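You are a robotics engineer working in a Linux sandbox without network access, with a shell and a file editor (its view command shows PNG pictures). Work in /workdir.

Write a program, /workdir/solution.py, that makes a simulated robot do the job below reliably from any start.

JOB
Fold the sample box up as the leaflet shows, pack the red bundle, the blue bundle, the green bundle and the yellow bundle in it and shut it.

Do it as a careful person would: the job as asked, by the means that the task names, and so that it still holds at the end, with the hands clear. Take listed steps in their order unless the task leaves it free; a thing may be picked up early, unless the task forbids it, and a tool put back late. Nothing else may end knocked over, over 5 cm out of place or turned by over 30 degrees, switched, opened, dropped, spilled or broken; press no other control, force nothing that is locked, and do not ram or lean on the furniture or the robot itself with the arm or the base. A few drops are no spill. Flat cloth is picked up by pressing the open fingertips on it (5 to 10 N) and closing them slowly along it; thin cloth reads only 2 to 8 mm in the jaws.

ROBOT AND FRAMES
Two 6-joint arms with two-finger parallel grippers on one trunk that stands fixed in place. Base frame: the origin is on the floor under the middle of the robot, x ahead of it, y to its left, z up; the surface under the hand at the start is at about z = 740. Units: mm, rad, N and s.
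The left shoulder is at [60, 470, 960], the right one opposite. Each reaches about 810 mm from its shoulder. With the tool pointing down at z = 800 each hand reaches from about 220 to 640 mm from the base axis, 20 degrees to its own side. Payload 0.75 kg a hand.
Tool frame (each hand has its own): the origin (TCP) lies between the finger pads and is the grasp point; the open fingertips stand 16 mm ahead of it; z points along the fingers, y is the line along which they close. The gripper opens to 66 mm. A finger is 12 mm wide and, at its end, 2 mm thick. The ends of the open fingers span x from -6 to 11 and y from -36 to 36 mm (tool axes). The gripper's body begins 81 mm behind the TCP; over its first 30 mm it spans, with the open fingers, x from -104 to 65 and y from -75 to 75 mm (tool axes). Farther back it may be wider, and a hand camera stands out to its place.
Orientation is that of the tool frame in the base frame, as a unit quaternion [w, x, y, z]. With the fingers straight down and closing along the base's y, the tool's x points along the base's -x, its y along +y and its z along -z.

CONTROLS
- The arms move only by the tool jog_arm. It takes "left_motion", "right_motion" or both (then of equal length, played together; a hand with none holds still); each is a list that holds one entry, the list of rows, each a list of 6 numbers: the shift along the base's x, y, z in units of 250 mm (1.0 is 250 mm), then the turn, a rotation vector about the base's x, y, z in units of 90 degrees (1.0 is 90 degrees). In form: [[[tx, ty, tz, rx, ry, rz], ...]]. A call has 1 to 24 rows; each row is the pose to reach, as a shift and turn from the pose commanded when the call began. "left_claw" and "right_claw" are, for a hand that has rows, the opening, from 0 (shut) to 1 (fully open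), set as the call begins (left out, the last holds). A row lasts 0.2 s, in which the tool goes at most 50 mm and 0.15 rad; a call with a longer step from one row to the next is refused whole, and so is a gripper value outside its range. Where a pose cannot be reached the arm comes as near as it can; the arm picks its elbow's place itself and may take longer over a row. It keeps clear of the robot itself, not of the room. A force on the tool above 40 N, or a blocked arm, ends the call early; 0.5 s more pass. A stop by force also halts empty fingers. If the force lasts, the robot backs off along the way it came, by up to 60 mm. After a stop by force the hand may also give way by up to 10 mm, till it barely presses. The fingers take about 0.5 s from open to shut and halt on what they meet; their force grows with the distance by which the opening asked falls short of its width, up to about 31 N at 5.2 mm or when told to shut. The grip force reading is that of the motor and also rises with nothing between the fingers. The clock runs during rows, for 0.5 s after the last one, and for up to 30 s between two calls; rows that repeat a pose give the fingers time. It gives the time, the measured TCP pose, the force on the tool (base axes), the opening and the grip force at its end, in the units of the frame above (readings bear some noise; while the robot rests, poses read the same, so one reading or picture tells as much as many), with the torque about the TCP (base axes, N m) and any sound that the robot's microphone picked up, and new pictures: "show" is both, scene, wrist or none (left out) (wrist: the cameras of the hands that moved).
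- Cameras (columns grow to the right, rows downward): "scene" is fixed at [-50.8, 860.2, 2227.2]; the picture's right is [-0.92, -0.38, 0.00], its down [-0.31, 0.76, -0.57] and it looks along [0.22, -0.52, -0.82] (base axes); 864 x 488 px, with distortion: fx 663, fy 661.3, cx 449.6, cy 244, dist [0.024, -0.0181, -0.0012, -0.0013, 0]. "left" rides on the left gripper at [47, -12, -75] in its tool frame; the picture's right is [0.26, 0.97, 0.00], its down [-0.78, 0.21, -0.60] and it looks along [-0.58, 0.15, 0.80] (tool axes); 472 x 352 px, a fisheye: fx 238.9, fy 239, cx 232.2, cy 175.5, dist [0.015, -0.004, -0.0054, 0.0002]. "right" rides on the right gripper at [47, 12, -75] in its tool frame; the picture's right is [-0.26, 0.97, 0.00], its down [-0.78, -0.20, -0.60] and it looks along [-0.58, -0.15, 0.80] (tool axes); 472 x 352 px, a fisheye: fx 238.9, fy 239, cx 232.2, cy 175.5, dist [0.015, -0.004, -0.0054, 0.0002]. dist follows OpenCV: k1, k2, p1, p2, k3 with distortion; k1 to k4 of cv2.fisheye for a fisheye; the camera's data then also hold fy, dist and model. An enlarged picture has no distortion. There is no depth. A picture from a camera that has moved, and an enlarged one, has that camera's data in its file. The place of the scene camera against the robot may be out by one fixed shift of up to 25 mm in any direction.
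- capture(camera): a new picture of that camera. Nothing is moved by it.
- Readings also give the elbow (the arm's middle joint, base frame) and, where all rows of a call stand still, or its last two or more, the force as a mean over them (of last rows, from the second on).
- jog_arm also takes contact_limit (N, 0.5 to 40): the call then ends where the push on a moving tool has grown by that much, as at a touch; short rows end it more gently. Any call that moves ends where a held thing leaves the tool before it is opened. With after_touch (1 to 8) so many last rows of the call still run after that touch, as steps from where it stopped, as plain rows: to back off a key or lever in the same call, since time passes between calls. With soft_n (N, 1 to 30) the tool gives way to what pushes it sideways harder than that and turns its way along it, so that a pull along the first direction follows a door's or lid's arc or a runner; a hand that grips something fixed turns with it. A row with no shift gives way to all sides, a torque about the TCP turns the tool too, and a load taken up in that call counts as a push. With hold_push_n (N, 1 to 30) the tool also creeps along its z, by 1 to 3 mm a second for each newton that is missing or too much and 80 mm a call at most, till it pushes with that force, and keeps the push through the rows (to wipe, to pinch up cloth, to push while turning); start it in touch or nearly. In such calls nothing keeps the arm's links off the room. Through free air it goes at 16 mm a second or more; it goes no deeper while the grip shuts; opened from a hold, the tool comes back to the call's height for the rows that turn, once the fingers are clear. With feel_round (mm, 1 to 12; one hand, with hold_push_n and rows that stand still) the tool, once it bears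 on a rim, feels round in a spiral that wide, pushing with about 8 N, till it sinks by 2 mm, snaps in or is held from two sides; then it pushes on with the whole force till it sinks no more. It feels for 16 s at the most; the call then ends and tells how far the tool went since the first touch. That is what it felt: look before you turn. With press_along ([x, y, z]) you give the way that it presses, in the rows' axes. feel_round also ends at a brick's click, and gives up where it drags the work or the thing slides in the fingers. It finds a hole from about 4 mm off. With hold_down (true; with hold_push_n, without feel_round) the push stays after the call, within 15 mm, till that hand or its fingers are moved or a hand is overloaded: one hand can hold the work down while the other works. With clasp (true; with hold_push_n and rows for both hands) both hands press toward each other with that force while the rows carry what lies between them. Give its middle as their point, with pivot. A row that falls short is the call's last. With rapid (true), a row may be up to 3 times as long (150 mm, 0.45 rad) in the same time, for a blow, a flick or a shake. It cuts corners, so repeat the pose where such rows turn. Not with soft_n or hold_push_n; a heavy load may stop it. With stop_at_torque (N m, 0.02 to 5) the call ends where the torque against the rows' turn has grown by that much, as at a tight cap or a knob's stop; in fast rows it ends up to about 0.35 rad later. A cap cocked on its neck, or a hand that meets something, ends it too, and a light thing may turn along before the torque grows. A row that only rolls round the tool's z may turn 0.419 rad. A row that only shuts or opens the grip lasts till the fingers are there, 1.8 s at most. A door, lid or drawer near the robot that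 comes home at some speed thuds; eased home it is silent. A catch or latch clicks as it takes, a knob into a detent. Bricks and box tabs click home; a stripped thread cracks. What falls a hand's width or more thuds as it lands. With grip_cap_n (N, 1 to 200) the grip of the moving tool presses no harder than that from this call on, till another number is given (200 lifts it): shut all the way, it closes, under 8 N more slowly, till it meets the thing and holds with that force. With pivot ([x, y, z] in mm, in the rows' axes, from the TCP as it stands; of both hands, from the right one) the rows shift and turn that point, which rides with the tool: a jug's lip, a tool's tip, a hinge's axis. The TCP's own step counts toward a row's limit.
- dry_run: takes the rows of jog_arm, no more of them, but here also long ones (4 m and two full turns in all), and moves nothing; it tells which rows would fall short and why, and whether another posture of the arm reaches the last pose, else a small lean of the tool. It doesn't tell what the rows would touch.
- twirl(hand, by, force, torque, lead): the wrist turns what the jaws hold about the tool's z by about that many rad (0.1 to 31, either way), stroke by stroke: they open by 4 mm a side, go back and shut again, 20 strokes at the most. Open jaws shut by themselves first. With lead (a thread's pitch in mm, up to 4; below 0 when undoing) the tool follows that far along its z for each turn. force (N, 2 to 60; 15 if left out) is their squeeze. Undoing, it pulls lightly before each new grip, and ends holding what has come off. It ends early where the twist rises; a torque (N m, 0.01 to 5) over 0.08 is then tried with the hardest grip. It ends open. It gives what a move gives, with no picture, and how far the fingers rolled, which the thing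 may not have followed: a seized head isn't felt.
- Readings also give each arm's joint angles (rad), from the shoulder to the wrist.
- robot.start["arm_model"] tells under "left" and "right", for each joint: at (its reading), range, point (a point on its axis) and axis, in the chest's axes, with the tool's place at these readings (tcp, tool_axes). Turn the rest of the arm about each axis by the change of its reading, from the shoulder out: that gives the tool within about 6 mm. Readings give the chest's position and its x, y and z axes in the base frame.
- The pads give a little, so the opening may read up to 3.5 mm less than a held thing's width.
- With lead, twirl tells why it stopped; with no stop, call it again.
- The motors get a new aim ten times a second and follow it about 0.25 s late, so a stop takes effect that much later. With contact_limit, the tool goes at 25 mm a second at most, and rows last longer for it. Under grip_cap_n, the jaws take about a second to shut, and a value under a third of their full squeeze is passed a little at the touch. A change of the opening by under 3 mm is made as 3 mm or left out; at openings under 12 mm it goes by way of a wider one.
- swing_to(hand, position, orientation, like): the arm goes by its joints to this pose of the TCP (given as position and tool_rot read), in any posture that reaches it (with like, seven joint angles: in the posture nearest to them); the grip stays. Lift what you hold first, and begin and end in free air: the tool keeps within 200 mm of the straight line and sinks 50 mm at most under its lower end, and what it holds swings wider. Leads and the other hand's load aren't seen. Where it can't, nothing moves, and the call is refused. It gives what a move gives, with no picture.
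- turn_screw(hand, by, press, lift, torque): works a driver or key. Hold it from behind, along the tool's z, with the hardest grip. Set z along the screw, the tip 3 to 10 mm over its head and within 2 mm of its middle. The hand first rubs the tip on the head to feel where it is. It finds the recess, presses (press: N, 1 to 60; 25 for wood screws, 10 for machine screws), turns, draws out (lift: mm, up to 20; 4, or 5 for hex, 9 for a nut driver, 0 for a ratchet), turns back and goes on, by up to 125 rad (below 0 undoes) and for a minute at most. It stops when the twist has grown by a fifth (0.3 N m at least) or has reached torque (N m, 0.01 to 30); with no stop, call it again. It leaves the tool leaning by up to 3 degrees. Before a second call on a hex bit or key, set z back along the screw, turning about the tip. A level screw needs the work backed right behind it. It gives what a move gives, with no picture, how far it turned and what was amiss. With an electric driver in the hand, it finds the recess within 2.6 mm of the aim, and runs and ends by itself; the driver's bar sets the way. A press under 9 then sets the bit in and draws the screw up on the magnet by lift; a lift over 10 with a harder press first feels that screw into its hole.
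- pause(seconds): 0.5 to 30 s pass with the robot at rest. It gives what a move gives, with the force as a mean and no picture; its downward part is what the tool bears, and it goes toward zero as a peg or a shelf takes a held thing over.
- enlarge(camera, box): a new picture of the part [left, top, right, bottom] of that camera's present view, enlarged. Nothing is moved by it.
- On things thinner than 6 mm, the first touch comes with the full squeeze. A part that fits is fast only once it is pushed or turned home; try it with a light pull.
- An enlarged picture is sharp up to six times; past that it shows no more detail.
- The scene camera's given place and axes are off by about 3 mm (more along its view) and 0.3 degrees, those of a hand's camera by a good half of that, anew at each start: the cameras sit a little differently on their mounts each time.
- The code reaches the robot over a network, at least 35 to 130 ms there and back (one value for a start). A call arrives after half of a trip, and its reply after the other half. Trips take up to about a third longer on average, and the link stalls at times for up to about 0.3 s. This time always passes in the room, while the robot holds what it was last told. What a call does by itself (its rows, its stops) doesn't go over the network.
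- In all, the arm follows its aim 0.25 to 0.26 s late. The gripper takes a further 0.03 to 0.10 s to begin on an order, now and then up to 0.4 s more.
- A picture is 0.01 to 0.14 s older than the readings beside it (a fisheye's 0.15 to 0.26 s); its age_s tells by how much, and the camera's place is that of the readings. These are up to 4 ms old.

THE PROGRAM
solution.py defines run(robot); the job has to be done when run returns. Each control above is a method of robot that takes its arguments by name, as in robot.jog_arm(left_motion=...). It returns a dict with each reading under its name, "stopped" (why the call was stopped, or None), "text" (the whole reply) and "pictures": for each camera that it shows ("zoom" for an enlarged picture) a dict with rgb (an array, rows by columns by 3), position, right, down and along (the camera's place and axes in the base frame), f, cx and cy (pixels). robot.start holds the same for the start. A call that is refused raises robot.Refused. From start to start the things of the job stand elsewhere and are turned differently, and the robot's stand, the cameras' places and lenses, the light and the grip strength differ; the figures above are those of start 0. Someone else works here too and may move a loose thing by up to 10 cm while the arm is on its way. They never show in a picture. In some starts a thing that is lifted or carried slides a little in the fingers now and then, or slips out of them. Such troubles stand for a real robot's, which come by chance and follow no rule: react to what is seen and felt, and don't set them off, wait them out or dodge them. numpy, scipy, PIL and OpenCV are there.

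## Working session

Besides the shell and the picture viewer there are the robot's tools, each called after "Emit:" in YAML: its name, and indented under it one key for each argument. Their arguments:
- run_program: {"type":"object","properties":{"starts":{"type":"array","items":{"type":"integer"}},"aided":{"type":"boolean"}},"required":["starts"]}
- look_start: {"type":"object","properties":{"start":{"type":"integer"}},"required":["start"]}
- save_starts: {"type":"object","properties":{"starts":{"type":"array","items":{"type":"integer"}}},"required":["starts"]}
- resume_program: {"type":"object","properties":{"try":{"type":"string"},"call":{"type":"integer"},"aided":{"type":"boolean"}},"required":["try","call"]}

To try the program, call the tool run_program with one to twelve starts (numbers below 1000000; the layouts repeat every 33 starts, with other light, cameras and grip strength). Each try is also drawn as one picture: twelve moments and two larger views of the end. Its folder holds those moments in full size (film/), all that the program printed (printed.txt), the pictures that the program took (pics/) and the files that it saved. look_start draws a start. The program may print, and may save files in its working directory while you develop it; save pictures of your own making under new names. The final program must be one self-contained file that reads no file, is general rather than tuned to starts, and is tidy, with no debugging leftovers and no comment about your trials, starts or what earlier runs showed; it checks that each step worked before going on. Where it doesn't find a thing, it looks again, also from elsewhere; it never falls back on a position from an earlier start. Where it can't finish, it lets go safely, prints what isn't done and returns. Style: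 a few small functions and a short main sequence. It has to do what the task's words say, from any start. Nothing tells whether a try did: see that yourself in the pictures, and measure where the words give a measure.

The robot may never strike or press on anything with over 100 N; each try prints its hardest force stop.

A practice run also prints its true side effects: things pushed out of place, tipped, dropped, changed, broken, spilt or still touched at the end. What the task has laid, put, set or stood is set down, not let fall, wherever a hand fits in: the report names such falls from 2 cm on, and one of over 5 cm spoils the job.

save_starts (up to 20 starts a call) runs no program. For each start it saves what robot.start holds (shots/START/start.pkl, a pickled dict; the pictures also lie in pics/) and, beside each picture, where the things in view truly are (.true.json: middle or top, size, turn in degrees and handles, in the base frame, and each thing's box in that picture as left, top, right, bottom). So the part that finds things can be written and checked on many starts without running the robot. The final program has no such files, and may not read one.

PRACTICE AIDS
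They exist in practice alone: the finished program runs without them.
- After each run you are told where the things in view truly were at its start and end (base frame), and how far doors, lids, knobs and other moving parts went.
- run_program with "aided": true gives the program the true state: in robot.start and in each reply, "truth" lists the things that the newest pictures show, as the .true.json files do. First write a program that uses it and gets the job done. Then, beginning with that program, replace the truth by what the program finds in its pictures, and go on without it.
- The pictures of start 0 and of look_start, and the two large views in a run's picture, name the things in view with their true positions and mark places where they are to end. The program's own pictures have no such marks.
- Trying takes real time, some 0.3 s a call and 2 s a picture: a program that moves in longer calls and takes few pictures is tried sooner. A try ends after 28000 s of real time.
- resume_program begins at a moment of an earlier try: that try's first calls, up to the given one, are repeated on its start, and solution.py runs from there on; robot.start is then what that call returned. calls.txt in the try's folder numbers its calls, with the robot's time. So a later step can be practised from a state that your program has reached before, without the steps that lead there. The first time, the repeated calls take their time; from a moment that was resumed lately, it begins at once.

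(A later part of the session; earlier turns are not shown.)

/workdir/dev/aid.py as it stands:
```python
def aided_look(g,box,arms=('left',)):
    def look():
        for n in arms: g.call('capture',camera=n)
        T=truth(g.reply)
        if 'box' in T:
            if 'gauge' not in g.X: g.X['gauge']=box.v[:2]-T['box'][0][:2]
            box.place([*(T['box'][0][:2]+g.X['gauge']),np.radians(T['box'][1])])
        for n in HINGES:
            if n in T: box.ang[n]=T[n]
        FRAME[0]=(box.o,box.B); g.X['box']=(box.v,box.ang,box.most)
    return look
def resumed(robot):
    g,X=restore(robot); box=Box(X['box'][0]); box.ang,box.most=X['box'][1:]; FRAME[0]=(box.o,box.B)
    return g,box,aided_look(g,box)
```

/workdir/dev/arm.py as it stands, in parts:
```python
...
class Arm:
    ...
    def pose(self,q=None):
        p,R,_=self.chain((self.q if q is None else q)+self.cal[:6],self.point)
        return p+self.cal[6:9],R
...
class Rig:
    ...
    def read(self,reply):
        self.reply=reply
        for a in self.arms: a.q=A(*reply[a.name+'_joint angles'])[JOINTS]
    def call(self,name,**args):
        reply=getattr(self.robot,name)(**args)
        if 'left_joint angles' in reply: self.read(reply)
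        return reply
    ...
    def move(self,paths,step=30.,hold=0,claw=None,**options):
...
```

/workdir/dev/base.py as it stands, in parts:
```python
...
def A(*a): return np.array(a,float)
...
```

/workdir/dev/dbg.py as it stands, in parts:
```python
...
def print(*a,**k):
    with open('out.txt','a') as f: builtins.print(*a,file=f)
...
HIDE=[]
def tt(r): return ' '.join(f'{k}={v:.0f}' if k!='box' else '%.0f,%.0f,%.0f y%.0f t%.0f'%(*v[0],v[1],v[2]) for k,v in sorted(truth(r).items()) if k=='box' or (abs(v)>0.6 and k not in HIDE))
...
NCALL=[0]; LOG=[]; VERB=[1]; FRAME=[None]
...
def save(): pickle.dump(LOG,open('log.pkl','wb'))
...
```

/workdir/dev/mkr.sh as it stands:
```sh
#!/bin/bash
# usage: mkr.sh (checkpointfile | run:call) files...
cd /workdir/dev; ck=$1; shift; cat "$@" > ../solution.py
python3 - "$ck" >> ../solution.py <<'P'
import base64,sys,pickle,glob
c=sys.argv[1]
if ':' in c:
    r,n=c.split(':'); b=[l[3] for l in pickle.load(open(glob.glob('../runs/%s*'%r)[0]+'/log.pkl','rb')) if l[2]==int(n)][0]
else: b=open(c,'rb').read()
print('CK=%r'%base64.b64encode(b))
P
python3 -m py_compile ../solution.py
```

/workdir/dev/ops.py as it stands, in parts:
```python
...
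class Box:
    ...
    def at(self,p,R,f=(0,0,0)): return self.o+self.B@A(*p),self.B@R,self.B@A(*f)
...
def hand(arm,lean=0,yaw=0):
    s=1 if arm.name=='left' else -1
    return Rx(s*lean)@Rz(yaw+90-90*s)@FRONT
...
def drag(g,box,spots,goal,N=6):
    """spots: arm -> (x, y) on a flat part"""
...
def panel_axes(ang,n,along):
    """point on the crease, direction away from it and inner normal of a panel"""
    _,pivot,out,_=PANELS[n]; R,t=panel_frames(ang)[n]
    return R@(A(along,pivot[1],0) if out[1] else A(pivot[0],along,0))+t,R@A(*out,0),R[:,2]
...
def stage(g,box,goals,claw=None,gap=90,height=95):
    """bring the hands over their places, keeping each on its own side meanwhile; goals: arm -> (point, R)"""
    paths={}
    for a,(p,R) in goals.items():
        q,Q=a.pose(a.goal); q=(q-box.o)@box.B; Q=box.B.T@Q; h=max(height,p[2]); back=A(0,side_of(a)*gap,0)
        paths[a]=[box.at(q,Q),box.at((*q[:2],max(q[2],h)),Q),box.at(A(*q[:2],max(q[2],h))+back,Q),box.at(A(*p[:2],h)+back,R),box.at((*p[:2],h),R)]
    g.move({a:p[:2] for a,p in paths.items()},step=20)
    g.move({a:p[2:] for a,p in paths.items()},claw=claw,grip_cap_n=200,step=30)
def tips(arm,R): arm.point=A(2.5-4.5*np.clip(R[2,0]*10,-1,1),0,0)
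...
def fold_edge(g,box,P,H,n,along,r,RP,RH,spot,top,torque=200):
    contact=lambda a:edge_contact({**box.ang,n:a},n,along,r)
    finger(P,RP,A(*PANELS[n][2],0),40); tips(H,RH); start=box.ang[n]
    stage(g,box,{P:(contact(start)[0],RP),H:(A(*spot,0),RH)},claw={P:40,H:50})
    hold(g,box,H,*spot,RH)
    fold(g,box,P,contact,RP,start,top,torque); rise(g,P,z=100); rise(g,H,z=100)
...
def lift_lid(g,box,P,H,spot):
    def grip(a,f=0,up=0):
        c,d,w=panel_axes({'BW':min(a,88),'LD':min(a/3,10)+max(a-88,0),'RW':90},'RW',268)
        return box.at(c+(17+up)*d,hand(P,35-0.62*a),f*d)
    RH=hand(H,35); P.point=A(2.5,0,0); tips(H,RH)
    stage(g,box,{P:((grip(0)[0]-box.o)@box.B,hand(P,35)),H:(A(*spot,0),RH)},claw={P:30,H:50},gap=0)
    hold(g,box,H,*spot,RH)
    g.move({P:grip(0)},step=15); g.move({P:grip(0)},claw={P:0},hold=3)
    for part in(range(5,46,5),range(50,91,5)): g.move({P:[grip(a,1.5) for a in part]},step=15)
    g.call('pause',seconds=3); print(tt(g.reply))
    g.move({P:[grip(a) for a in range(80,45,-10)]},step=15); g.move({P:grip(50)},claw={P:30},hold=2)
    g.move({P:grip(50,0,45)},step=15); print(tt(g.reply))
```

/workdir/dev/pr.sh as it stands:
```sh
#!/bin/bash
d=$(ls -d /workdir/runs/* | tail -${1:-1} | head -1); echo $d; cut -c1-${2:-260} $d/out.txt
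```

```bash
cd /workdir/dev; python3 - <<'E'
s=open('ops.py').read()
s=s.replace("'RW',268)","'RW',232)").replace("c+(17+up)*d,hand(P,35-0.62*a)","c+(17+up)*d,hand(P,30-0.62*a)").replace("hand(P,35)),H:(A(*spot,0),RH)},claw={P:30,H:50},gap=0)","hand(P,30)),H:(A(*spot,0),RH)},claw={P:30,H:50},gap=0)")
s+='''def shut_lid(g,box,P,H):
    def push(a,f=0,r=155,off=0):
        bw=min(a-3,89); c,d,w=panel_axes({'BW':bw,'LD':a-bw},'LD',25); lean=np.interp(a,(60,150),(55,40))
        off+=1.5+max(0,(173-r)*np.tan(np.radians(109-lean-a)))*(a<80)
        return box.at(c+r*d-off*w,hand(P,lean),f*w)
    RH=hand(H,35); tips(H,RH); P.point=A(-2,0,0)
    first=push(18,r=200)
    stage(g,box,{P:((first[0]-box.o)@box.B+A(0,0,140),hand(P,55)),H:(A(-35,-88,0),RH)},claw={P:50,H:40},gap=0,height=110)
    g.move({H:box.at((-35,-88,62),RH)},step=20); g.move({H:[box.at((-35,-88,52),RH),box.at((-35,-88,52),RH,(0,0,-12))]},step=8)
    g.move({P:[first,push(18)]},step=20)
    for part in(range(25,61,7),range(66,91,6),range(96,121,6),range(126,151,6),(155,160),(163,166),(169,172)):
        g.move({P:[push(a,1.5*(a>50),r=np.interp(a,(120,160),(155,135))) for a in part]},step=15); g.call('capture',camera='scene')
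    p,R=H.pose(H.goal); g.move({H:[(p,R),(p+box.B@A(0,-12,6),R),(p+box.B@A(0,-70,40),R)]},step=15)
    g.move({P:[push(a,3,135) for a in(175,178,180)]},step=10)
    g.move({P:push(180,10,135)},hold=8); g.call('capture',camera='scene'); print(tt(g.reply))
    g.move({P:[push(180,0,135),push(170,0,135),push(150,0,135)]},step=10);  g.call('capture',camera='scene'); print(tt(g.reply))
'''
open('ops.py','w').write(s)
E
cat > e20.py <<'E'
@guarded
def run(robot):
    g,box,look=resumed(robot); L,R=g.arms; HIDE[:]=['LF','RF','FW','IW','WT','LS','RS']; VERB[0]=1; look=aided_look(g,box,('left','right','scene')); look()
    lift_lid(g,box,R,L,(-10,-10)); look(); print(tt(g.reply),NCALL[0])
    shut_lid(g,box,R,L); look(); print(tt(g.reply),NCALL[0])
E
./mkr.sh 048:387 base.py model.py fit0.py arm.py dbg.py cal0.py ops.py aid.py e20.py
```

```text
(no output)
```

Emit:
resume_program:
  try: "048_start22"
  call: 387
  aided: true

```text
start 22: the program ran to its end; ended at 688 s after 30 calls; force stops 1, the hardest at 40 N; side effects: postbox roll is still touched; postbox lid is still touched; picture: runs/050_start22/film.png
truly, at the start (base frame, mm): sample box middle [466.0, 52.0, 741.0], turned -178.0 degrees; bundle middle [358.0, 374.0, 752.0], turned 55.0 degrees; sample box inside top [466.0, 51.0, 743.0], turned -178.0 degrees; bundle middle [468.0, 373.0, 752.0], turned -111.0 degrees; bundle middle [384.0, -366.0, 752.0], turned 105.0 degrees; bundle middle [566.0, -363.0, 752.0], turned 108.0 degrees; sample box right lid wing middle [365.0, -183.0, 741.0], turned to 0.0 degrees (shut 90.0, open 0.0); sample box right back ear middle [350.0, -68.0, 741.0], turned to 0.0 degrees (shut 90.0, open 0.0); sample box right front ear middle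 [340.0, 165.0, 741.0], turned to -0.0 degrees (shut 90.0, open 0.0); sample box inner wall middle [458.0, 224.0, 741.0], turned to 0.0 degrees (shut 90.0, open 0.0); sample box wall top middle [460.0, 196.0, 741.0], turned to -0.0 degrees (shut 90.0, open 0.0); sample box front wall middle [461.0, 169.0, 741.0], turned to -0.0 degrees (shut 90.0, open 0.0); sample box lid middle [476.0, -175.0, 741.0], turned to 0.0 degrees (shut 90.0, open 0.0); sample box back wall middle [471.0, -64.0, 741.0], turned to -0.0 degrees (shut 90.0, open 0.0); sample box right side middle [345.0, 47.0, 741.0], turned to 0.0 degrees (shut 90.0, open 0.0); sample box lid flap middle [480.0, -281.0, 741.0], turned to 0.0 degrees (shut 90.0, open 0.0)
truly, at the end (base frame, mm): sample box middle [400.0, 31.0, 761.0], turned 179.0 degrees; bundle middle [358.0, 374.0, 752.0], turned 55.0 degrees; sample box inside top [400.0, 30.0, 763.0], turned 179.0 degrees; bundle middle [468.0, 373.0, 752.0], turned -111.0 degrees; bundle middle [384.0, -366.0, 752.0], turned 105.0 degrees; bundle middle [566.0, -363.0, 752.0], turned 108.0 degrees; sample box wall top middle [401.0, 127.0, 790.0], turned to 90.5 degrees (shut 90.0, open 0.0); sample box lid flap middle [401.0, 105.0, 914.0], turned to 90.4 degrees (shut 90.0, open 0.0); sample box inner wall middle [401.0, 119.0, 767.0], turned to 88.7 degrees (shut 90.0, open 0.0); sample box front wall middle [401.0, 126.0, 766.0], turned to 90.5 degrees (shut 90.0, open 0.0); sample box lid middle [400.0, 23.0, 880.0], turned to 40.6 degrees (shut 90.0, open 0.0); sample box right lid wing middle [306.0, 38.0, 866.0], turned to 82.5 degrees (shut 90.0, open 0.0); sample box left side middle [497.0, 36.0, 785.0], turned to 90.1 degrees (shut 90.0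, open 0.0); sample box left lid wing middle [495.0, 36.0, 866.0], turned to 82.6 degrees (shut 90.0, open 0.0); sample box right side middle [304.0, 38.0, 785.0], turned to 89.9 degrees (shut 90.0, open 0.0); sample box right back ear middle [330.0, -45.0, 804.0], turned to 98.6 degrees (shut 90.0, open 0.0)
truly, parts that move: sample box right lid wing turns from 90 (shut) to 0 (open) degrees: 0 at the start, 0 to 89.9 on the way, 82.5 at the end; sample box right back ear turns from 90 (shut) to 0 (open) degrees: 0 at the start, 0 to 98.6 on the way, 98.6 at the end; sample box right front ear turns from 90 (shut) to 0 (open) degrees: -0 at the start, -0 to -0 on the way, -0 at the end; sample box inner wall turns from 90 (shut) to 0 (open) degrees: 0 at the start, 0 to 88.7 on the way, 88.7 at the end; sample box wall top turns from 90 (shut) to 0 (open) degrees: -0 at the start, -0 to 90.5 on the way, 90.5 at the end; sample box front wall turns from 90 (shut) to 0 (open) degrees: -0 at the start, -0 to 90.5 on the way, 90.5 at the end; sample box lid turns from 90 (shut) to 0 (open) degrees: 0 at the start, -0.7 to 40.6 on the way, 40.6 at the end; sample box back wall turns from 90 (shut) to 0 (open) degrees: -0 at the start, -0 to 90.7 on the way, 90.5 at the end
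```

```bash
cd /workdir/dev; ./pr.sh
```

```text
/workdir/runs/050_start22
391 l 7.2,7.4,90.2 e 0.4,0.2,-4.8 F 1,-1,-6 w0  r 5.3,244.6,94.7 e -1.5,2.9,-0.3 F 1,1,-5 w0   | FL=94 LW=86 RB=88 RW=86 398,29,742 y180 t0
392 l -10.5,-11.3,92.2 e -0.5,-1.3,-2.8 F -10,9,-3 w50  r 91.9,232.9,95.3 e -0.2,0.9,0.3 F -5,-5,-2 w30   | FL=94 LB=85 RB=88 RW=86 398,29,742 y180 t0
393 l -9.2,-11.6,14.0 e 0.8,-1.6,-1.0 F 9,-7,4 w50   | LB=85 RB=88 RW=86 398,29,742 y180 t0
394 l -10.6,-10.7,3.1 e -0.6,-0.7,0.1 F 6,-6,24 w50   | LB=85 RB=88 RW=86 398,28,741 y180 t0
395 r 95.1,234.4,17.8 e 3.0,2.4,-0.7 F 1,-0,4 w30   | FL=94 LB=85 RB=88 RW=86 398,28,741 y180 t0
396 r 93.0,234.6,17.4 e 0.9,2.6,-1.1 F 1,0,6 w2   | FL=94 LB=85 RB=88 RW=90 398,28,741 y180 t0
397 r 92.8,169.1,120.0 e 0.7,4.4,-0.7 F 8,13,2 w2   | BW=45 FL=94 LB=87 LD=6 RW=90 398,28,741 y180 t0
398 r 91.6,69.1,141.6 e -0.5,8.4,4.1 F 11,29,5 w2   | BW=91 FL=91 LB=92 RW=89 399,29,741 y180 t0
BW=91 FL=91 LB=92 RW=89 399,29,741 y180 t0
400 r 94.0,149.7,129.1 e 1.9,-4.4,2.5 F -5,-11,-2 w2   | BW=51 FL=90 LB=88 LD=9 RW=89 399,29,741 y180 t0
401 r 93.1,153.2,127.7 e 1.0,-0.8,1.0 F -4,-7,-1 w30   | BW=35 LB=87 LD=-1 RB=89 RW=86 399,29,741 y180 t0
402 r 92.3,114.9,148.9 e 0.2,-0.2,-0.3 F 5,10,-2 w30   | BW=35 LB=87 LD=-1 RB=89 RW=86 399,29,741 y180 t0
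BW=35 LB=87 LD=-1 RB=89 RW=86 399,29,741 y180 t0
BW=35 LB=87 LD=-1 RB=89 RW=86 399,29,741 y180 t0 405
406 l -10.1,-11.3,107.3 e -1.1,-1.3,-2.7 F 1,-1,-7 w50  r 94.3,110.5,214.7 e 1.2,-0.1,0.2 F -1,-1,-5 w30   | BW=35 FL=90 LB=87 LD=-1 RB=89 RW=86 399,29,741 y180 t0
407 l -33.9,-88.0,108.5 e 1.1,0.0,-1.5 F -10,7,-4 w40  r 26.7,329.7,212.6 e 1.7,0.1,-1.9 F 0,-2,3 w50   | FL=90 LB=87 LD=-1 LW=86 RB=89 RW=86 399,29,741 y180 t0
408 l -35.0,-87.8,61.4 e 0.0,0.2,-0.6 F -1,2,4 w40   | BW=35 FL=90 LB=87 LD=-1 RB=89 RW=86 399,29,741 y180 t0
409 l -34.9,-88.1,51.5 e 0.1,-0.1,-0.5 F -2,1,19 w40   | BW=35 FL=90 LB=87 LD=-1 RB=89 RW=86 399,29,741 y180 t0
410 r 27.2,289.7,46.4 e 2.2,-1.2,-1.8 F 6,1,5 w50   | BW=35 FL=90 LB=87 LD=-1 LW=86 RW=86 399,29,741 y180 t0
411 r 25.9,194.0,178.0 e 0.9,-3.1,1.9 F -1,1,-6 w50   | BW=59 FL=90 LB=88 LD=2 LW=86 RW=86 399,29,742 y180 t0
413 r 26.7,94.0,203.9 e 1.7,-1.7,-1.5 F 6,6,0 w50   | FL=90 LB=89 LD=6 LW=86 RW=86 399,29,742 y180 t0
415 r 26.0,16.4,184.9 e 1.0,0.1,-0.6 F 7,10,-0 w50   | BW=90 FL=90 LD=29 LW=86 RW=86 399,29,742 y180 t0
417 r 23.8,-43.9,179.0 e -1.2,-15.9,57.2 F -1,-1,3 w50   | FL=90 LD=41 LW=83 RB=99 RW=82 400,31,761 y179 t13
   STOP stopped in row 10 (right hand): the force on the tool passed its limit at 40 N (the readings are from after the stop); the commanded pose is now the measured one []
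FAILED Failed('stopped in row 10 (right hand): the force on the tool passed its limit at 40 N (the readings are from after the stop); the commanded pose is now the measured one')
wall 48 calls 417
```

```bash
cd /workdir; ls runs/050*/film runs/050*/pics | grep png | tr '\n' ' '; python3 -c "
from PIL import Image
im=Image.open('runs/050_start22/film.png').crop((0,600,1280,1000)); im.save('/tmp/a.png')"
```

```text
00_640s.png 01_640s.png 02_640s.png 03_665s.png 04_665s.png 05_680s.png 06_680s.png 07_683s.png 08_683s.png 09_685s.png 10_685s.png 11_688s.png 451_right.png 452_left.png 453_right.png 454_scene.png 467_left.png 468_right.png 469_scene.png 476_scene.png 478_scene.png 480_scene.png 
```

View /tmp/a.png

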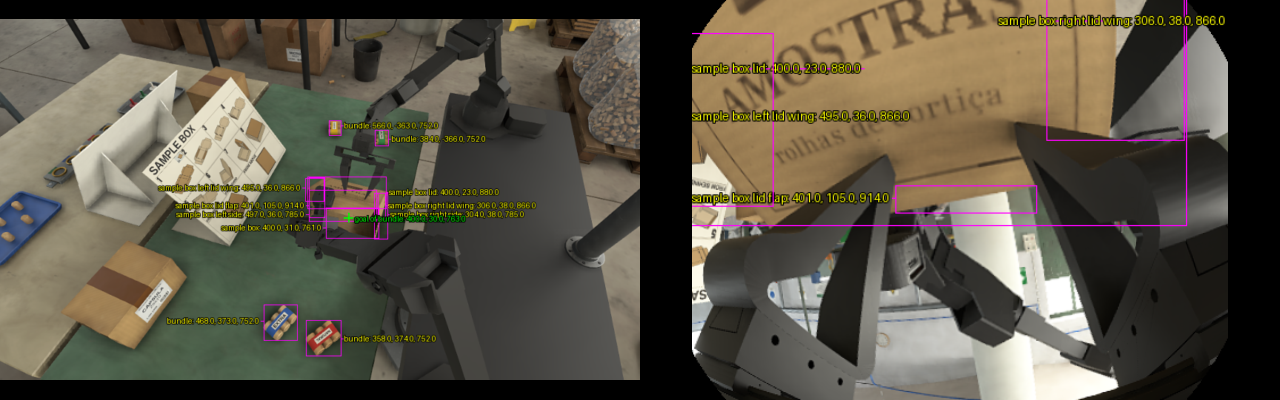

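```bash
cd /workdir/dev; cat > e19.py <<'E'
@guarded
def run(robot):
    g,box,look=resumed(robot); L,R=g.arms; HIDE[:]=['LF','RF','FW','IW','WT','LS','RS']; VERB[0]=0; look=aided_look(g,box,('left','right')); look()
    def shift(goal,spots):
        stage(g,box,{a:(A(*spots[a],0),hand(a,25)) for a in spots},gap=0); drag(g,box,spots,goal); look(); print(box.v,NCALL[0])
    fold_edge(g,box,R,L,'LW',240,41,hand(R,35),hand(L,35),(35,230),160); look(); print(tt(g.reply),NCALL[0])
    fold_edge(g,box,R,L,'RW',240,41,hand(R,35),hand(L,35),(-35,220),160); look(); print(tt(g.reply),NCALL[0])
    fold_edge(g,box,R,L,'FL',0,40.7,hand(R,0,-90),hand(L,35),(0,175),160); look(); print(tt(g.reply),NCALL[0])
    shift(A(392,15,np.pi),{L:(0,0),R:(0,230)})
    lift_lid(g,box,R,L,(-10,-10)); look(); print(tt(g.reply),NCALL[0]); VERB[0]=1
    shut_lid(g,box,R,L); look(); print(tt(g.reply),NCALL[0])
E
./mkr.sh 048:324 base.py model.py fit0.py arm.py dbg.py cal0.py ops.py aid.py e19.py
```

```text
(no output)
```

Emit:
resume_program:
  try: "048_start22"
  call: 324
  aided: true

```text
start 22: the program ran to its end; ended at 702 s after 108 calls; force stops 0; side effects: postbox lid is still touched; picture: runs/051_start22/film.png
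truly, at the start (base frame, mm): sample box middle [466.0, 52.0, 741.0], turned -178.0 degrees; bundle middle [358.0, 374.0, 752.0], turned 55.0 degrees; sample box inside top [466.0, 51.0, 743.0], turned -178.0 degrees; bundle middle [468.0, 373.0, 752.0], turned -111.0 degrees; bundle middle [384.0, -366.0, 752.0], turned 105.0 degrees; bundle middle [566.0, -363.0, 752.0], turned 108.0 degrees; sample box right lid wing middle [365.0, -183.0, 741.0], turned to 0.0 degrees (shut 90.0, open 0.0); sample box right back ear middle [350.0, -68.0, 741.0], turned to 0.0 degrees (shut 90.0, open 0.0); sample box right front ear middle [340.0, 165.0, 741.0], turned to -0.0 degrees (shut 90.0, open 0.0); sample box inner wall middle [458.0, 224.0, 741.0], turned to 0.0 degrees (shut 90.0, open 0.0); sample box wall top middle [460.0, 196.0, 741.0], turned to -0.0 degrees (shut 90.0, open 0.0); sample box front wall middle [461.0, 169.0, 741.0], turned to -0.0 degrees (shut 90.0, open 0.0); sample box lid middle [476.0, -175.0, 741.0], turned to 0.0 degrees (shut 90.0, open 0.0); sample box back wall middle [471.0, -64.0, 741.0], turned to -0.0 degrees (shut 90.0, open 0.0); sample box right side middle [345.0, 47.0, 741.0], turned to 0.0 degrees (shut 90.0, open 0.0); sample box lid flap middle [480.0, -281.0, 741.0], turned to 0.0 degrees (shut 90.0, open 0.0)
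truly, at the end (base frame, mm): sample box middle [399.0, 32.0, 741.0], turned 179.0 degrees; bundle middle [358.0, 374.0, 752.0], turned 55.0 degrees; bundle middle [468.0, 373.0, 752.0], turned -111.0 degrees; bundle middle [384.0, -366.0, 752.0], turned 105.0 degrees; bundle middle [566.0, -363.0, 752.0], turned 108.0 degrees; sample box lid middle [398.0, 12.0, 830.0], turned to 68.6 degrees (shut 90.0, open 0.0); sample box lid flap middle [400.0, 97.0, 851.0], turned to 93.2 degrees (shut 90.0, open 0.0); sample box right lid wing middle [306.0, 26.0, 815.0], turned to 88.6 degrees (shut 90.0, open 0.0); sample box wall top middle [400.0, 120.0, 791.0], turned to 90.5 degrees (shut 90.0, open 0.0); sample box front wall middle [400.0, 124.0, 766.0], turned to 89.4 degrees (shut 90.0, open 0.0); sample box right side middle [302.0, 34.0, 766.0], turned to 90.6 degrees (shut 90.0, open 0.0); sample box left lid wing middle [488.0, 22.0, 815.0], turned to 95.8 degrees (shut 90.0, open 0.0); sample box back wall middle [396.0, -62.0, 766.0], turned to 84.1 degrees (shut 90.0, open 0.0); sample box left side middle [495.0, 30.0, 766.0], turned to 90.8 degrees (shut 90.0, open 0.0); sample box left back ear middle [465.0, -58.0, 766.0], turned to 89.3 degrees (shut 90.0, open 0.0); leaflet middle [793.0, 9.0, 873.0], turned -89.0 degrees
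truly, parts that move: sample box right lid wing turns from 90 (shut) to 0 (open) degrees: 0 at the start, 0 to 159.7 on the way, 88.6 at the end; sample box right back ear turns from 90 (shut) to 0 (open) degrees: 0 at the start, -33.6 to 155.4 on the way, 89.3 at the end; sample box right front ear turns from 90 (shut) to 0 (open) degrees: -0 at the start, -0 to -0 on the way, -0 at the end; sample box inner wall turns from 90 (shut) to 0 (open) degrees: 0 at the start, 0 to 88.7 on the way, 88.7 at the end; sample box wall top turns from 90 (shut) to 0 (open) degrees: -0 at the start, -0 to 90.5 on the way, 90.5 at the end; sample box front wall turns from 90 (shut) to 0 (open) degrees: -0 at the start, -0 to 89.7 on the way, 89.4 at the end; sample box lid turns from 90 (shut) to 0 (open) degrees: 0 at the start, -0.7 to 91.7 on the way, 68.6 at the end; sample box back wall turns from 90 (shut) to 0 (open) degrees: -0 at the start, -0.1 to 90.5 on the way, 84.1 at the end
```

```bash
cd /workdir/dev; ./pr.sh
```

```text
/workdir/runs/051_start22
28:33 t200; 49:49 t200; 65:65 t215; 81:86 t228; 102:121 t198; 137:147 t129; 160:163 t93;  FL=20 LB=85 LW=165 RB=89 RW=14 395,153,742 y180 t0
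FL=20 LB=85 LW=96 RB=89 RW=14 395,153,742 y180 t0 344
30:29 t200; 45:40 t200; 56:53 t245; 69:67 t260; 83:103 t260; 119:125 t146; 141:145 t125; 160:163 t109;  FL=20 LB=85 LW=96 RB=89 RW=160 401,155,742 y-180 t0
FL=20 LB=85 LW=96 RB=89 RW=92 401,155,742 y-180 t0 363
35:33 t200; 49:44 t200; 60:56 t254; 72:88 t260; 104:112 t150; 128:132 t122; 148:149 t109; 160:162 t106;  FL=162 LB=85 LW=96 RB=89 RW=92 401,154,742 y-180 t0
FL=94 LB=85 LW=96 RB=89 RW=92 401,155,742 y-180 t0 383
[397.8  27.6   3.1] 391
FL=90 LB=94 RB=95 RW=89 399,31,741 y179 t0
FL=89 LB=87 LD=-1 RB=89 RW=88 399,31,741 y179 t0
FL=89 LB=87 LD=-1 RB=89 RW=88 399,31,741 y179 t0 405
406 l -10.1,-11.9,108.2 e -2.3,-2.7,-1.8 F -0,-1,-5 w50  r 92.4,112.6,214.5 e 0.3,-0.6,-0.1 F -1,0,-5 w30   | BW=35 FL=89 LB=87 RB=89 RW=88 399,31,741 y179 t0
407 l -33.3,-89.5,107.8 e 1.7,-1.5,-2.2 F -10,7,-4 w40  r 25.1,329.4,212.1 e 0.1,-0.2,-2.4 F 0,-2,3 w50   | FL=89 LB=87 LD=-1 LW=96 RW=88 399,31,741 y179 t0
408 l -33.8,-88.9,61.4 e 1.2,-0.9,-0.6 F -3,2,3 w40   | FL=89 LB=87 LD=-1 RB=89 RW=88 399,31,741 y179 t0
409 l -33.4,-88.7,51.8 e 1.6,-0.7,-0.2 F -3,0,20 w40   | FL=89 LB=87 LD=-1 RB=89 RW=88 399,31,741 y179 t0
410 r 25.4,290.9,45.6 e 0.4,0.1,-2.7 F 5,1,5 w50   | FL=89 LB=87 LD=-1 LW=96 RW=88 399,31,742 y179 t0
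411 r 25.5,195.4,178.7 e 0.5,-1.7,2.6 F -0,2,-7 w50   | FL=89 LB=88 LD=2 LW=96 RW=88 399,31,742 y179 t0
413 r 27.4,92.8,204.7 e 2.4,-2.9,-0.7 F 7,7,0 w50   | FL=89 LB=89 LD=6 LW=96 RW=88 399,31,742 y179 t0
415 r 25.6,16.8,184.8 e 0.6,0.6,-0.6 F 7,10,1 w50   | BW=90 FL=89 LD=29 LW=96 RW=88 399,31,742 y179 t0
417 r 26.6,-29.2,120.9 e 1.6,-1.2,-0.9 F 6,9,3 w50   | BW=90 FL=89 LD=60 LW=96 RW=89 399,31,741 y179 t0
419 r 26.7,-34.8,100.0 e 1.7,-0.9,1.9 F 9,14,6 w50   | BW=90 FL=93 LD=70 LW=96 RW=89 399,31,742 y179 t0
421 r 25.5,-37.9,82.6 e 0.5,0.3,-2.0 F 6,9,5 w50   | BW=90 FL=100 LD=78 LW=96 RW=89 399,31,741 y179 t0
423 r 25.8,-39.9,67.6 e 0.8,1.2,-3.1 F 6,9,5 w50   | BW=89 FL=102 LD=87 LW=96 RW=89 399,31,741 y179 t0
425 l -34.7,-157.5,91.3 e 0.3,0.5,-0.7 F -10,5,-4 w40   | BW=89 FL=94 LD=87 LW=96 RB=90 RW=89 399,31,741 y179 t0
426 r 24.6,-43.6,53.2 e -0.4,-1.0,1.3 F 5,8,10 w50   | BW=90 FL=94 LD=92 LW=96 RB=90 RW=89 399,32,741 y179 t0
427 r 24.7,-43.7,52.8 e -0.3,-1.2,0.8 F 5,9,17 w50   | BW=90 FL=94 LD=92 LW=96 RB=90 RW=89 399,32,741 y179 t0
BW=90 FL=94 LD=92 LW=96 RB=90 RW=89 399,32,741 y179 t0
429 r 26.5,-22.2,114.7 e 1.5,1.5,-4.6 F -8,-10,-5 w50   | BW=84 FL=93 LD=69 LW=96 RB=89 RW=89 399,32,741 y179 t0
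BW=84 FL=93 LD=69 LW=96 RB=89 RW=89 399,32,741 y179 t0
BW=84 FL=93 LD=69 LW=96 RB=89 RW=89 399,32,741 y179 t0 432
wall 243 calls 432
```

```bash
cd /workdir/dev; python3 - <<'E'
s=open('ops.py').read()
s=s[:s.index("    for part in(range(25,61,7)")]
s+='''    def lower(angles,f=1.5): return [push(a,f*(a>50),r=np.interp(a,(120,160),(155,125))) for a in angles]
    g.move({P:lower(range(25,137,6))},step=15)
    RH=hand(H,50); p,R=H.pose(H.goal); g.move({H:[(p,R),(p+box.B@A(0,-12,8),R)]},step=15); H.point=A(2.5,0,0)
    def tuck(a,fl,f=0,r=27):
        c,d,w=panel_axes({'BW':87,'LD':a-87,'FL':fl},'FL',-35); return box.at(c+r*d-(1.5+4.5*abs(w@RH[:,0]))*w,RH,f*w)
    g.move({H:box.at((-35,-135,115),RH)},step=20)
    g.move({P:lower(range(140,161,4))},step=15)
    g.move({H:[tuck(160,fl,f) for fl,f in((40,0),(60,0),(70,1),(80,2))]},step=8)
    g.move({H:[tuck(160,fl,f) for fl,f in((90,3),(100,3),(106,3))]},step=8); g.call('capture',camera='scene')
    g.move({H:[tuck(a,104,3) for a in(162,164,166)],P:lower((162,164,166))},step=8); g.call('capture',camera='scene')
    g.move({P:lower((169,172),3)},step=8); g.call('capture',camera='scene')
    p,R=H.pose(H.goal); g.move({H:[(p,R),(p+box.B@A(0,-70,30),R)]},step=15)
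    g.move({P:lower((175,178,180),4)},step=10)
    g.move({P:push(180,10,125)},hold=15); g.call('capture',camera='scene'); print(tt(g.reply))
    g.move({P:[push(180,0,125),push(170,0,125),push(140,0,125)]},step=10);  g.call('capture',camera='scene'); print(tt(g.reply))
    g.call('pause',seconds=10); g.call('capture',camera='scene'); print(tt(g.reply))
'''
open('ops.py','w').write(s)
s=open('e19.py').read()
s='\n'.join(l for l in s.split('\n') if "'LW',240" not in l and "'RW',240" not in l).replace("(0,175),160)","(0,175),106)")
open('e21.py','w').write(s)
E
./mkr.sh 051:363 base.py model.py fit0.py arm.py dbg.py cal0.py ops.py aid.py e21.py
```

```text
(no output)
```

Emit:
resume_program:
  try: "051_start22"
  call: 363
  aided: true

```text
start 22: the program ran to its end; ended at 717 s after 68 calls; force stops 0; side effects: postbox lid is still touched; picture: runs/052_start22/film.png
truly, at the start (base frame, mm): sample box middle [466.0, 52.0, 741.0], turned -178.0 degrees; bundle middle [358.0, 374.0, 752.0], turned 55.0 degrees; sample box inside top [466.0, 51.0, 743.0], turned -178.0 degrees; bundle middle [468.0, 373.0, 752.0], turned -111.0 degrees; bundle middle [384.0, -366.0, 752.0], turned 105.0 degrees; bundle middle [566.0, -363.0, 752.0], turned 108.0 degrees; sample box right lid wing middle [365.0, -183.0, 741.0], turned to 0.0 degrees (shut 90.0, open 0.0); sample box right back ear middle [350.0, -68.0, 741.0], turned to 0.0 degrees (shut 90.0, open 0.0); sample box right front ear middle [340.0, 165.0, 741.0], turned to -0.0 degrees (shut 90.0, open 0.0); sample box inner wall middle [458.0, 224.0, 741.0], turned to 0.0 degrees (shut 90.0, open 0.0); sample box wall top middle [460.0, 196.0, 741.0], turned to -0.0 degrees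 (shut 90.0, open 0.0); sample box front wall middle [461.0, 169.0, 741.0], turned to -0.0 degrees (shut 90.0, open 0.0); sample box lid middle [476.0, -175.0, 741.0], turned to 0.0 degrees (shut 90.0, open 0.0); sample box back wall middle [471.0, -64.0, 741.0], turned to -0.0 degrees (shut 90.0, open 0.0); sample box right side middle [345.0, 47.0, 741.0], turned to 0.0 degrees (shut 90.0, open 0.0); sample box lid flap middle [480.0, -281.0, 741.0], turned to 0.0 degrees (shut 90.0, open 0.0)
truly, at the end (base frame, mm): sample box middle [396.0, 14.0, 742.0], turned 179.0 degrees; bundle middle [358.0, 374.0, 752.0], turned 55.0 degrees; sample box inside top [396.0, 12.0, 743.0], turned 179.0 degrees; bundle middle [468.0, 373.0, 752.0], turned -111.0 degrees; bundle middle [384.0, -366.0, 752.0], turned 105.0 degrees; bundle middle [566.0, -363.0, 752.0], turned 108.0 degrees; sample box lid middle [396.0, -12.0, 839.0], turned to 63.3 degrees (shut 90.0, open 0.0); sample box lid flap middle [397.0, 79.0, 892.0], turned to 19.2 degrees (shut 90.0, open 0.0); sample box right lid wing middle [303.0, 3.0, 825.0], turned to 88.7 degrees (shut 90.0, open 0.0); sample box wall top middle [397.0, 103.0, 791.0], turned to 90.5 degrees (shut 90.0, open 0.0); sample box front wall middle [397.0, 106.0, 766.0], turned to 89.4 degrees (shut 90.0, open 0.0); sample box left lid wing middle [486.0, 0.0, 825.0], turned to 95.8 degrees (shut 90.0, open 0.0); sample box right side middle [300.0, 15.0, 766.0], turned to 90.6 degrees (shut 90.0, open 0.0); sample box back wall middle [395.0, -81.0, 766.0], turned to 82.6 degrees (shut 90.0, open 0.0); sample box right back ear middle [326.0, -73.0, 766.0], turned to 89.2 degrees (shut 90.0, open 0.0); sample box left side middle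 [492.0, 13.0, 766.0], turned to 90.8 degrees (shut 90.0, open 0.0)
truly, parts that move: sample box right lid wing turns from 90 (shut) to 0 (open) degrees: 0 at the start, 0 to 159.7 on the way, 88.7 at the end; sample box right back ear turns from 90 (shut) to 0 (open) degrees: 0 at the start, 0 to 90 on the way, 89.2 at the end; sample box right front ear turns from 90 (shut) to 0 (open) degrees: -0 at the start, -0 to -0 on the way, -0 at the end; sample box inner wall turns from 90 (shut) to 0 (open) degrees: 0 at the start, 0 to 88.7 on the way, 88.7 at the end; sample box wall top turns from 90 (shut) to 0 (open) degrees: -0 at the start, -0 to 90.5 on the way, 90.5 at the end; sample box front wall turns from 90 (shut) to 0 (open) degrees: -0 at the start, -0 to 89.4 on the way, 89.4 at the end; sample box lid turns from 90 (shut) to 0 (open) degrees: 0 at the start, -0.8 to 88.5 on the way, 63.3 at the end; sample box back wall turns from 90 (shut) to 0 (open) degrees: -0 at the start, -0 to 90.5 on the way, 82.6 at the end
```

```bash
cd /workdir/dev; ./pr.sh
```

```text
/workdir/runs/052_start22
35:32 t200; 48:42 t200; 58:57 t257; 73:89 t260; 105:113 t153;  FL=113 LB=85 LW=96 RB=89 RW=92 401,154,742 y-180 t0
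FL=65 LB=85 LW=96 RB=89 RW=92 401,154,742 y-180 t0 382
[399.8  26.6   3.1] 390
FL=64 LB=90 LD=4 RB=90 RW=89 400,29,741 y180 t0
FL=64 LB=87 LD=-1 RB=89 RW=89 400,29,741 y180 t0
FL=64 LB=87 LD=-1 RB=89 RW=89 400,29,741 y180 t0 404
405 l -11.3,-10.5,106.3 e -2.3,-0.5,-3.7 F 1,-1,-6 w50  r 94.0,110.2,213.0 e 0.9,-0.4,-1.5 F -1,-1,-5 w30   | BW=34 LB=87 LD=-1 RB=89 RW=89 400,29,741 y180 t0
406 l -34.6,-88.4,109.6 e 0.4,-0.4,-0.4 F -10,7,-3 w40  r 25.3,329.7,214.0 e 0.3,0.1,-0.6 F -0,-0,3 w50   | FL=64 LB=87 LD=-1 LW=96 RW=89 400,29,741 y180 t0
407 l -34.6,-89.2,62.0 e 0.4,-1.2,0.0 F -3,1,4 w40   | FL=64 LB=87 LD=-1 RB=89 RW=89 400,29,741 y180 t0
408 l -35.1,-89.7,51.1 e -0.1,-1.7,-0.9 F 4,-2,19 w40   | FL=64 LB=87 LD=-1 RB=89 RW=89 400,29,742 y180 t0
409 r 26.1,290.6,46.7 e 1.1,-0.2,-1.5 F 5,1,5 w50   | FL=64 LB=87 LD=-1 LW=96 RW=89 400,29,742 y180 t0
410 r 25.4,91.2,205.0 e 0.4,96.7,47.3 F 6,7,0 w50   | FL=64 LB=89 LD=6 LW=96 RW=89 400,29,742 y180 t0
411 r 25.3,-7.5,157.5 e 0.3,-2.0,-0.2 F 6,8,1 w50   | BW=90 FL=64 LD=43 LW=96 RW=89 400,29,742 y180 t0
412 l -32.9,-99.4,55.4 e 2.1,0.7,-4.6 F -10,6,-5 w40   | BW=90 FL=64 LD=43 LW=96 RW=89 400,30,742 y180 t0
413 l -35.2,-134.7,112.6 e -0.2,0.3,-2.4 F -10,4,-4 w40   | BW=90 FL=64 LD=42 LW=96 RB=90 RW=89 400,30,741 y180 t0
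414 r 26.3,-25.9,94.6 e 1.3,-1.4,-0.1 F -1,0,4 w50   | BW=90 FL=64 LD=71 LW=96 RB=90 RW=89 400,30,741 y180 t0
415 l -32.4,-82.3,85.7 e 2.6,1.6,-1.6 F 8,-6,4 w40   | BW=90 FL=68 LD=72 LW=96 RW=89 398,24,741 y180 t0
416 l -31.1,-70.2,82.9 e 3.9,4.2,-0.1 F 9,-8,4 w40   | BW=90 FL=68 LD=74 LW=96 RW=89 397,13,741 y179 t0
418 l -28.3,-70.1,67.4 e 6.7,8.0,2.2 F -2,2,4 w40  r 26.5,-27.7,78.8 e 1.5,0.8,-3.3 F 7,9,4 w50   | BW=90 FL=65 LD=80 LW=96 RW=89 396,11,742 y179 t0
420 r 25.7,-30.6,67.0 e 0.7,0.5,-2.4 F 7,9,6 w50   | BW=90 FL=44 LD=86 LW=96 RW=89 397,12,741 y179 t0
422 l -34.5,-147.5,93.6 e 0.5,0.6,-1.6 F -9,5,-5 w40   | BW=90 FL=43 LD=86 LW=96 RW=89 397,13,741 y179 t0
423 r 23.5,-35.4,61.0 e -1.5,-2.9,9.0 F 5,10,14 w50   | BW=90 FL=1 LD=88 LW=96 RW=89 399,17,741 y179 t0
424 r 23.2,-35.8,60.5 e -1.8,-3.3,8.5 F 6,10,21 w50   | BW=90 LD=88 LW=96 RW=89 399,17,741 y179 t0
BW=90 LD=88 LW=96 RW=89 399,17,741 y179 t0
426 r 26.2,-1.6,128.8 e 1.2,0.7,-3.2 F -8,-10,-5 w50   | BW=83 FL=19 LD=64 LW=96 RB=89 RW=89 396,14,741 y179 t0
BW=83 FL=19 LD=64 LW=96 RB=89 RW=89 396,14,741 y179 t0
BW=83 FL=19 LD=63 LW=96 RB=89 RW=89 396,14,742 y179 t0
BW=83 FL=19 LD=63 LW=96 RB=89 RW=89 396,14,742 y179 t0 431
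wall 146 calls 431
```

```bash
cd /workdir/dev; python3 - <<'E'
s=open('ops.py').read()
s=s[:s.index("    RH=hand(H,50); p,R=H.pose(H.goal)")]
s+='''    RH=hand(H,50); p,R=H.pose(H.goal); g.move({H:[(p,R),(p+box.B@A(0,-12,8),R)]},step=15); H.point=A(2.5,0,0)
    def tuck(a,fl,f=0,r=23):
        c,d,w=panel_axes({'BW':89,'LD':a-89,'FL':fl},'FL',-25); return box.at(c+r*d-(1.5+4.5*abs(w@RH[:,0]))*w,RH,f*w)
    def stop(y=91.5,z=38,f=0): return box.at((20,y,z),hand(P,50),(0,-f,0))
    g.move({H:box.at((-25,-135,115),RH)},step=20)
    g.move({P:lower(range(140,157,4))},step=15)
    g.move({H:[tuck(156,fl) for fl in(20,45,60)]},step=12)
    g.move({P:[push(145,0,125),stop(60,130),stop(115,80),stop(110)]},step=25); g.move({P:stop()},step=8)
    for part in([(158,70,2),(159,80,3)],[(160,90,4),(162,98,4),(163,102,4)],[(165,102,4),(168,100,4),(170.5,99,4)]):
        g.move({H:[tuck(*t) for t in part],P:[stop(f=t[2]) for t in part]},step=6,hold=2); g.call('capture',camera='scene'); print(tt(g.reply))
    def top(y,z,f=0): return box.at((-25,y,z),hand(H,35),(0,0,-f))
    g.move({H:[box.at((-25,-100,62),RH),top(-110,115),top(-62,115)],P:stop()},step=20); g.call('capture',camera='scene'); print(tt(g.reply))
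    g.move({H:[top(-62,70),top(-62,54,4),top(-62,53,10)]},step=10,hold=15); g.call('capture',camera='scene'); print(tt(g.reply))
    g.move({H:[top(-62,54),top(-62,130)],P:[stop(110),stop(130,130)]},step=10);  g.call('capture',camera='scene'); print(tt(g.reply))
    g.call('pause',seconds=20); g.call('capture',camera='scene'); print(tt(g.reply))
'''
s=s.replace("range(25,137,6))},step=15)","range(25,137,6))},step=18)")
open('ops.py','w').write(s)
E
cat > e22.py <<'E'
@guarded
def run(robot):
    g,box,look=resumed(robot); L,R=g.arms; HIDE[:]=['LF','RF','FW','IW','WT','LS','RS']; VERB[0]=1; look=aided_look(g,box,('left','right')); look()
    shut_lid(g,box,R,L); look(); print(tt(g.reply),NCALL[0])
E
./mkr.sh 052:404 base.py model.py fit0.py arm.py dbg.py cal0.py ops.py aid.py e22.py
```

```text
(no output)
```

Emit:
resume_program:
  try: "052_start22"
  call: 404
  aided: true

```text
start 22: the program ran to its end; ended at 731 s after 31 calls; force stops 0; side effects: none; picture: runs/053_start22/film.png
truly, at the start (base frame, mm): sample box middle [466.0, 52.0, 741.0], turned -178.0 degrees; bundle middle [358.0, 374.0, 752.0], turned 55.0 degrees; sample box inside top [466.0, 51.0, 743.0], turned -178.0 degrees; bundle middle [468.0, 373.0, 752.0], turned -111.0 degrees; bundle middle [384.0, -366.0, 752.0], turned 105.0 degrees; bundle middle [566.0, -363.0, 752.0], turned 108.0 degrees; sample box right lid wing middle [365.0, -183.0, 741.0], turned to 0.0 degrees (shut 90.0, open 0.0); sample box right back ear middle [350.0, -68.0, 741.0], turned to 0.0 degrees (shut 90.0, open 0.0); sample box right front ear middle [340.0, 165.0, 741.0], turned to -0.0 degrees (shut 90.0, open 0.0); sample box inner wall middle [458.0, 224.0, 741.0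], turned to 0.0 degrees (shut 90.0, open 0.0); sample box wall top middle [460.0, 196.0, 741.0], turned to -0.0 degrees (shut 90.0, open 0.0); sample box front wall middle [461.0, 169.0, 741.0], turned to -0.0 degrees (shut 90.0, open 0.0); sample box lid middle [476.0, -175.0, 741.0], turned to 0.0 degrees (shut 90.0, open 0.0); sample box back wall middle [471.0, -64.0, 741.0], turned to -0.0 degrees (shut 90.0, open 0.0); sample box right side middle [345.0, 47.0, 741.0], turned to 0.0 degrees (shut 90.0, open 0.0); sample box lid flap middle [480.0, -281.0, 741.0], turned to 0.0 degrees (shut 90.0, open 0.0)
truly, at the end (base frame, mm): sample box middle [400.0, 72.0, 741.0], turned -179.0 degrees; bundle middle [358.0, 374.0, 752.0], turned 55.0 degrees; sample box inside top [400.0, 71.0, 743.0], turned -179.0 degrees; bundle middle [468.0, 373.0, 752.0], turned -111.0 degrees; bundle middle [384.0, -366.0, 752.0], turned 105.0 degrees; bundle middle [566.0, -363.0, 752.0], turned 108.0 degrees; sample box lid middle [403.0, -64.0, 864.0], turned to 34.1 degrees (shut 90.0, open 0.0); sample box right lid wing middle [310.0, -47.0, 870.0], turned to 88.7 degrees (shut 90.0, open 0.0); sample box lid flap middle [403.0, -58.0, 960.0], turned to 65.2 degrees (shut 90.0, open 0.0); sample box wall top middle [399.0, 161.0, 791.0], turned to 90.5 degrees (shut 90.0, open 0.0); sample box left lid wing middle [493.0, -44.0, 870.0], turned to 95.8 degrees (shut 90.0, open 0.0); sample box inner wall middle [399.0, 157.0, 766.0], turned to 88.7 degrees (shut 90.0, open 0.0); sample box left side middle [497.0, 74.0, 766.0], turned to 90.8 degrees (shut 90.0, open 0.0); sample box front wall middle [399.0, 164.0, 766.0], turned to 89.4 degrees (shut 90.0, open 0.0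); sample box back wall middle [402.0, -36.0, 760.0], turned to 48.1 degrees (shut 90.0, open 0.0); sample box right back ear middle [333.0, -18.0, 766.0], turned to 88.8 degrees (shut 90.0, open 0.0)
truly, parts that move: sample box right lid wing turns from 90 (shut) to 0 (open) degrees: 0 at the start, 0 to 92.5 on the way, 88.7 at the end; sample box right back ear turns from 90 (shut) to 0 (open) degrees: 0 at the start, 0 to 90 on the way, 88.8 at the end; sample box right front ear turns from 90 (shut) to 0 (open) degrees: -0 at the start, -0 to -0 on the way, -0 at the end; sample box inner wall turns from 90 (shut) to 0 (open) degrees: 0 at the start, 0 to 88.7 on the way, 88.7 at the end; sample box wall top turns from 90 (shut) to 0 (open) degrees: -0 at the start, -0 to 90.5 on the way, 90.5 at the end; sample box front wall turns from 90 (shut) to 0 (open) degrees: -0 at the start, -0 to 89.7 on the way, 89.4 at the end; sample box lid turns from 90 (shut) to 0 (open) degrees: 0 at the start, -0.8 to 66.7 on the way, 34.1 at the end; sample box back wall turns from 90 (shut) to 0 (open) degrees: -0 at the start, -0 to 90.5 on the way, 48.1 at the end
```

```bash
cd /workdir/dev; ./pr.sh
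```

```text
/workdir/runs/053_start22
407 l -10.2,-10.1,106.6 e -1.2,-0.1,-3.4 F 1,0,-7 w50  r 94.1,110.2,212.9 e 1.0,-0.4,-1.7 F -1,-0,-5 w30   | BW=34 LB=87 LD=-1 RB=89 RW=89 400,29,741 y180 t0
408 l -34.0,-88.3,109.2 e 1.0,-0.3,-0.8 F -10,8,-4 w40  r 25.3,329.7,213.4 e 0.3,0.1,-1.2 F 1,-0,4 w50   | FL=64 LB=87 LD=-1 LW=96 RW=89 400,29,741 y180 t0
409 l -33.7,-88.2,62.1 e 1.3,-0.2,0.1 F -2,1,3 w40   | FL=64 LB=87 LD=-1 RB=89 RW=89 400,29,741 y180 t0
410 l -34.4,-89.0,51.1 e 0.6,-1.0,-0.9 F -2,1,20 w40   | FL=64 LB=87 LD=-1 RB=89 RW=89 400,29,741 y180 t0
411 r 26.1,290.6,46.7 e 1.1,-0.2,-1.5 F 5,1,5 w50   | FL=64 LB=87 LD=-1 LW=96 RW=89 400,29,741 y180 t0
412 r 25.8,91.1,204.9 e 0.8,96.6,47.2 F 6,7,1 w50   | FL=64 LB=89 LD=6 LW=96 RW=89 400,29,742 y180 t0
413 r 26.4,-7.5,157.5 e 1.4,-2.0,-0.3 F 7,9,1 w50   | BW=90 FL=64 LD=42 LW=96 RW=89 400,29,741 y180 t0
414 l -33.8,-99.5,56.2 e 1.1,0.6,-3.8 F -10,6,-7 w40   | BW=90 FL=64 LD=43 LW=96 RW=89 400,30,741 y180 t0
415 l -25.5,-133.0,113.2 e -0.5,2.0,-1.8 F -10,4,-4 w40   | BW=90 FL=64 LD=43 LW=96 RB=90 RW=89 400,30,741 y180 t0
416 r 25.7,-24.8,103.5 e 0.7,-0.9,-0.5 F 6,8,4 w50   | BW=90 FL=64 LD=66 LW=96 RB=90 RW=89 400,30,741 y180 t0
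417 l -23.4,-85.5,108.2 e 1.6,0.2,-1.2 F 7,-4,3 w40   | BW=90 FL=64 LD=67 LW=96 RB=90 RW=89 400,30,741 y180 t0
418 r 20.3,110.9,36.5 e 0.3,0.9,-1.5 F 4,5,5 w50   | BW=90 FL=65 LB=90 LD=66 LW=96 RB=90 RW=89 400,30,741 y180 t0
419 r 18.6,93.1,37.1 e -1.4,1.6,-0.9 F 6,7,4 w50   | BW=90 FL=65 LB=90 LD=66 LW=96 RB=90 RW=89 400,30,741 y180 t0
420 l -19.0,-75.9,92.1 e 6.0,6.9,-1.8 F 6,-3,4 w40  r 25.1,84.9,38.1 e 5.1,-6.6,0.1 F 5,4,4 w50   | BW=53 LB=88 LD=35 LW=96 RB=89 RW=89 400,66,742 y-179 t0
BW=53 LB=88 LD=35 LW=96 RB=89 RW=89 400,66,742 y-179 t0
422 l -17.0,-69.4,78.8 e 8.0,9.7,0.3 F 8,-5,4 w40  r 24.7,83.6,39.3 e 4.7,-7.9,1.3 F 5,4,4 w50   | BW=50 LB=88 LD=34 RB=89 RW=89 400,72,741 y-179 t0
BW=50 LB=88 LD=34 RB=89 RW=89 400,72,741 y-179 t0
424 l -15.2,-72.0,57.0 e 9.8,10.7,0.9 F -1,1,4 w40  r 24.1,83.1,39.9 e 4.1,-8.4,1.9 F 5,4,3 w50   | BW=49 LB=88 LD=34 RB=89 RW=89 400,72,741 y-179 t0
BW=49 LB=88 LD=34 RB=89 RW=89 400,72,741 y-179 t0
426 l -23.8,-63.4,113.8 e 1.2,-1.4,-1.2 F 8,-7,1 w40  r 20.1,87.0,39.0 e 0.1,-4.5,1.0 F 1,-0,2 w50   | BW=48 LB=88 LD=34 LW=96 RB=89 RW=89 400,72,741 y-179 t0
BW=48 LB=88 LD=34 LW=96 RB=89 RW=89 400,72,741 y-179 t0
428 l -15.3,-70.5,31.6 e 9.7,-8.5,-21.4 F 2,-1,3 w40   | BW=48 LB=88 LD=34 RB=89 RW=89 400,72,741 y-179 t0
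BW=48 LB=88 LD=34 RB=89 RW=89 400,72,741 y-179 t0
430 l -25.0,-61.6,128.1 e 0.0,0.4,-1.9 F 1,-1,-7 w40  r 21.4,130.4,127.7 e 1.4,0.4,-2.3 F -7,-5,-6 w50   | BW=48 FL=65 LD=34 LW=96 RB=89 RW=89 400,72,741 y-179 t0
BW=48 FL=65 LD=34 LW=96 RB=89 RW=89 400,72,741 y-179 t0
BW=48 FL=65 LD=34 LW=96 RB=89 RW=89 400,72,741 y-179 t0
BW=48 FL=65 LD=34 LW=96 RB=89 RW=89 400,72,741 y-179 t0 435
wall 104 calls 435
```

```bash
cd /workdir/dev; cat > e23.py <<'E'
@guarded
def run(robot):
    g,box,look=resumed(robot); H,P=g.arms; HIDE[:]=['LF','RF','FW','IW','WT','LS','RS','LB','RB','LW','RW']; VERB[0]=1
    RH=hand(H,50)
    def tuck(a,fl,f=0,r=23):
        c,d,w=panel_axes({'BW':89,'LD':a-89,'FL':fl},'FL',-25); return box.at(c+r*d-(1.5+4.5*abs(w@RH[:,0]))*w,RH,f*w)
    def stop(y=91.5,z=38,f=0): return box.at((20,y,z),hand(P,50),(0,-f,0))
    g.call('capture',camera='left'); g.call('enlarge',camera='scene',box=[380,150,600,330])
    for t in[(157,65,1),(158,70,2),(158.5,75,2.5),(159,80,3),(160,90,4)]:
        g.move({H:tuck(*t),P:stop(f=0)},step=6,show='wrist')
E
./mkr.sh 053:419 base.py model.py fit0.py arm.py dbg.py cal0.py ops.py aid.py e23.py
```

```text
(no output)
```

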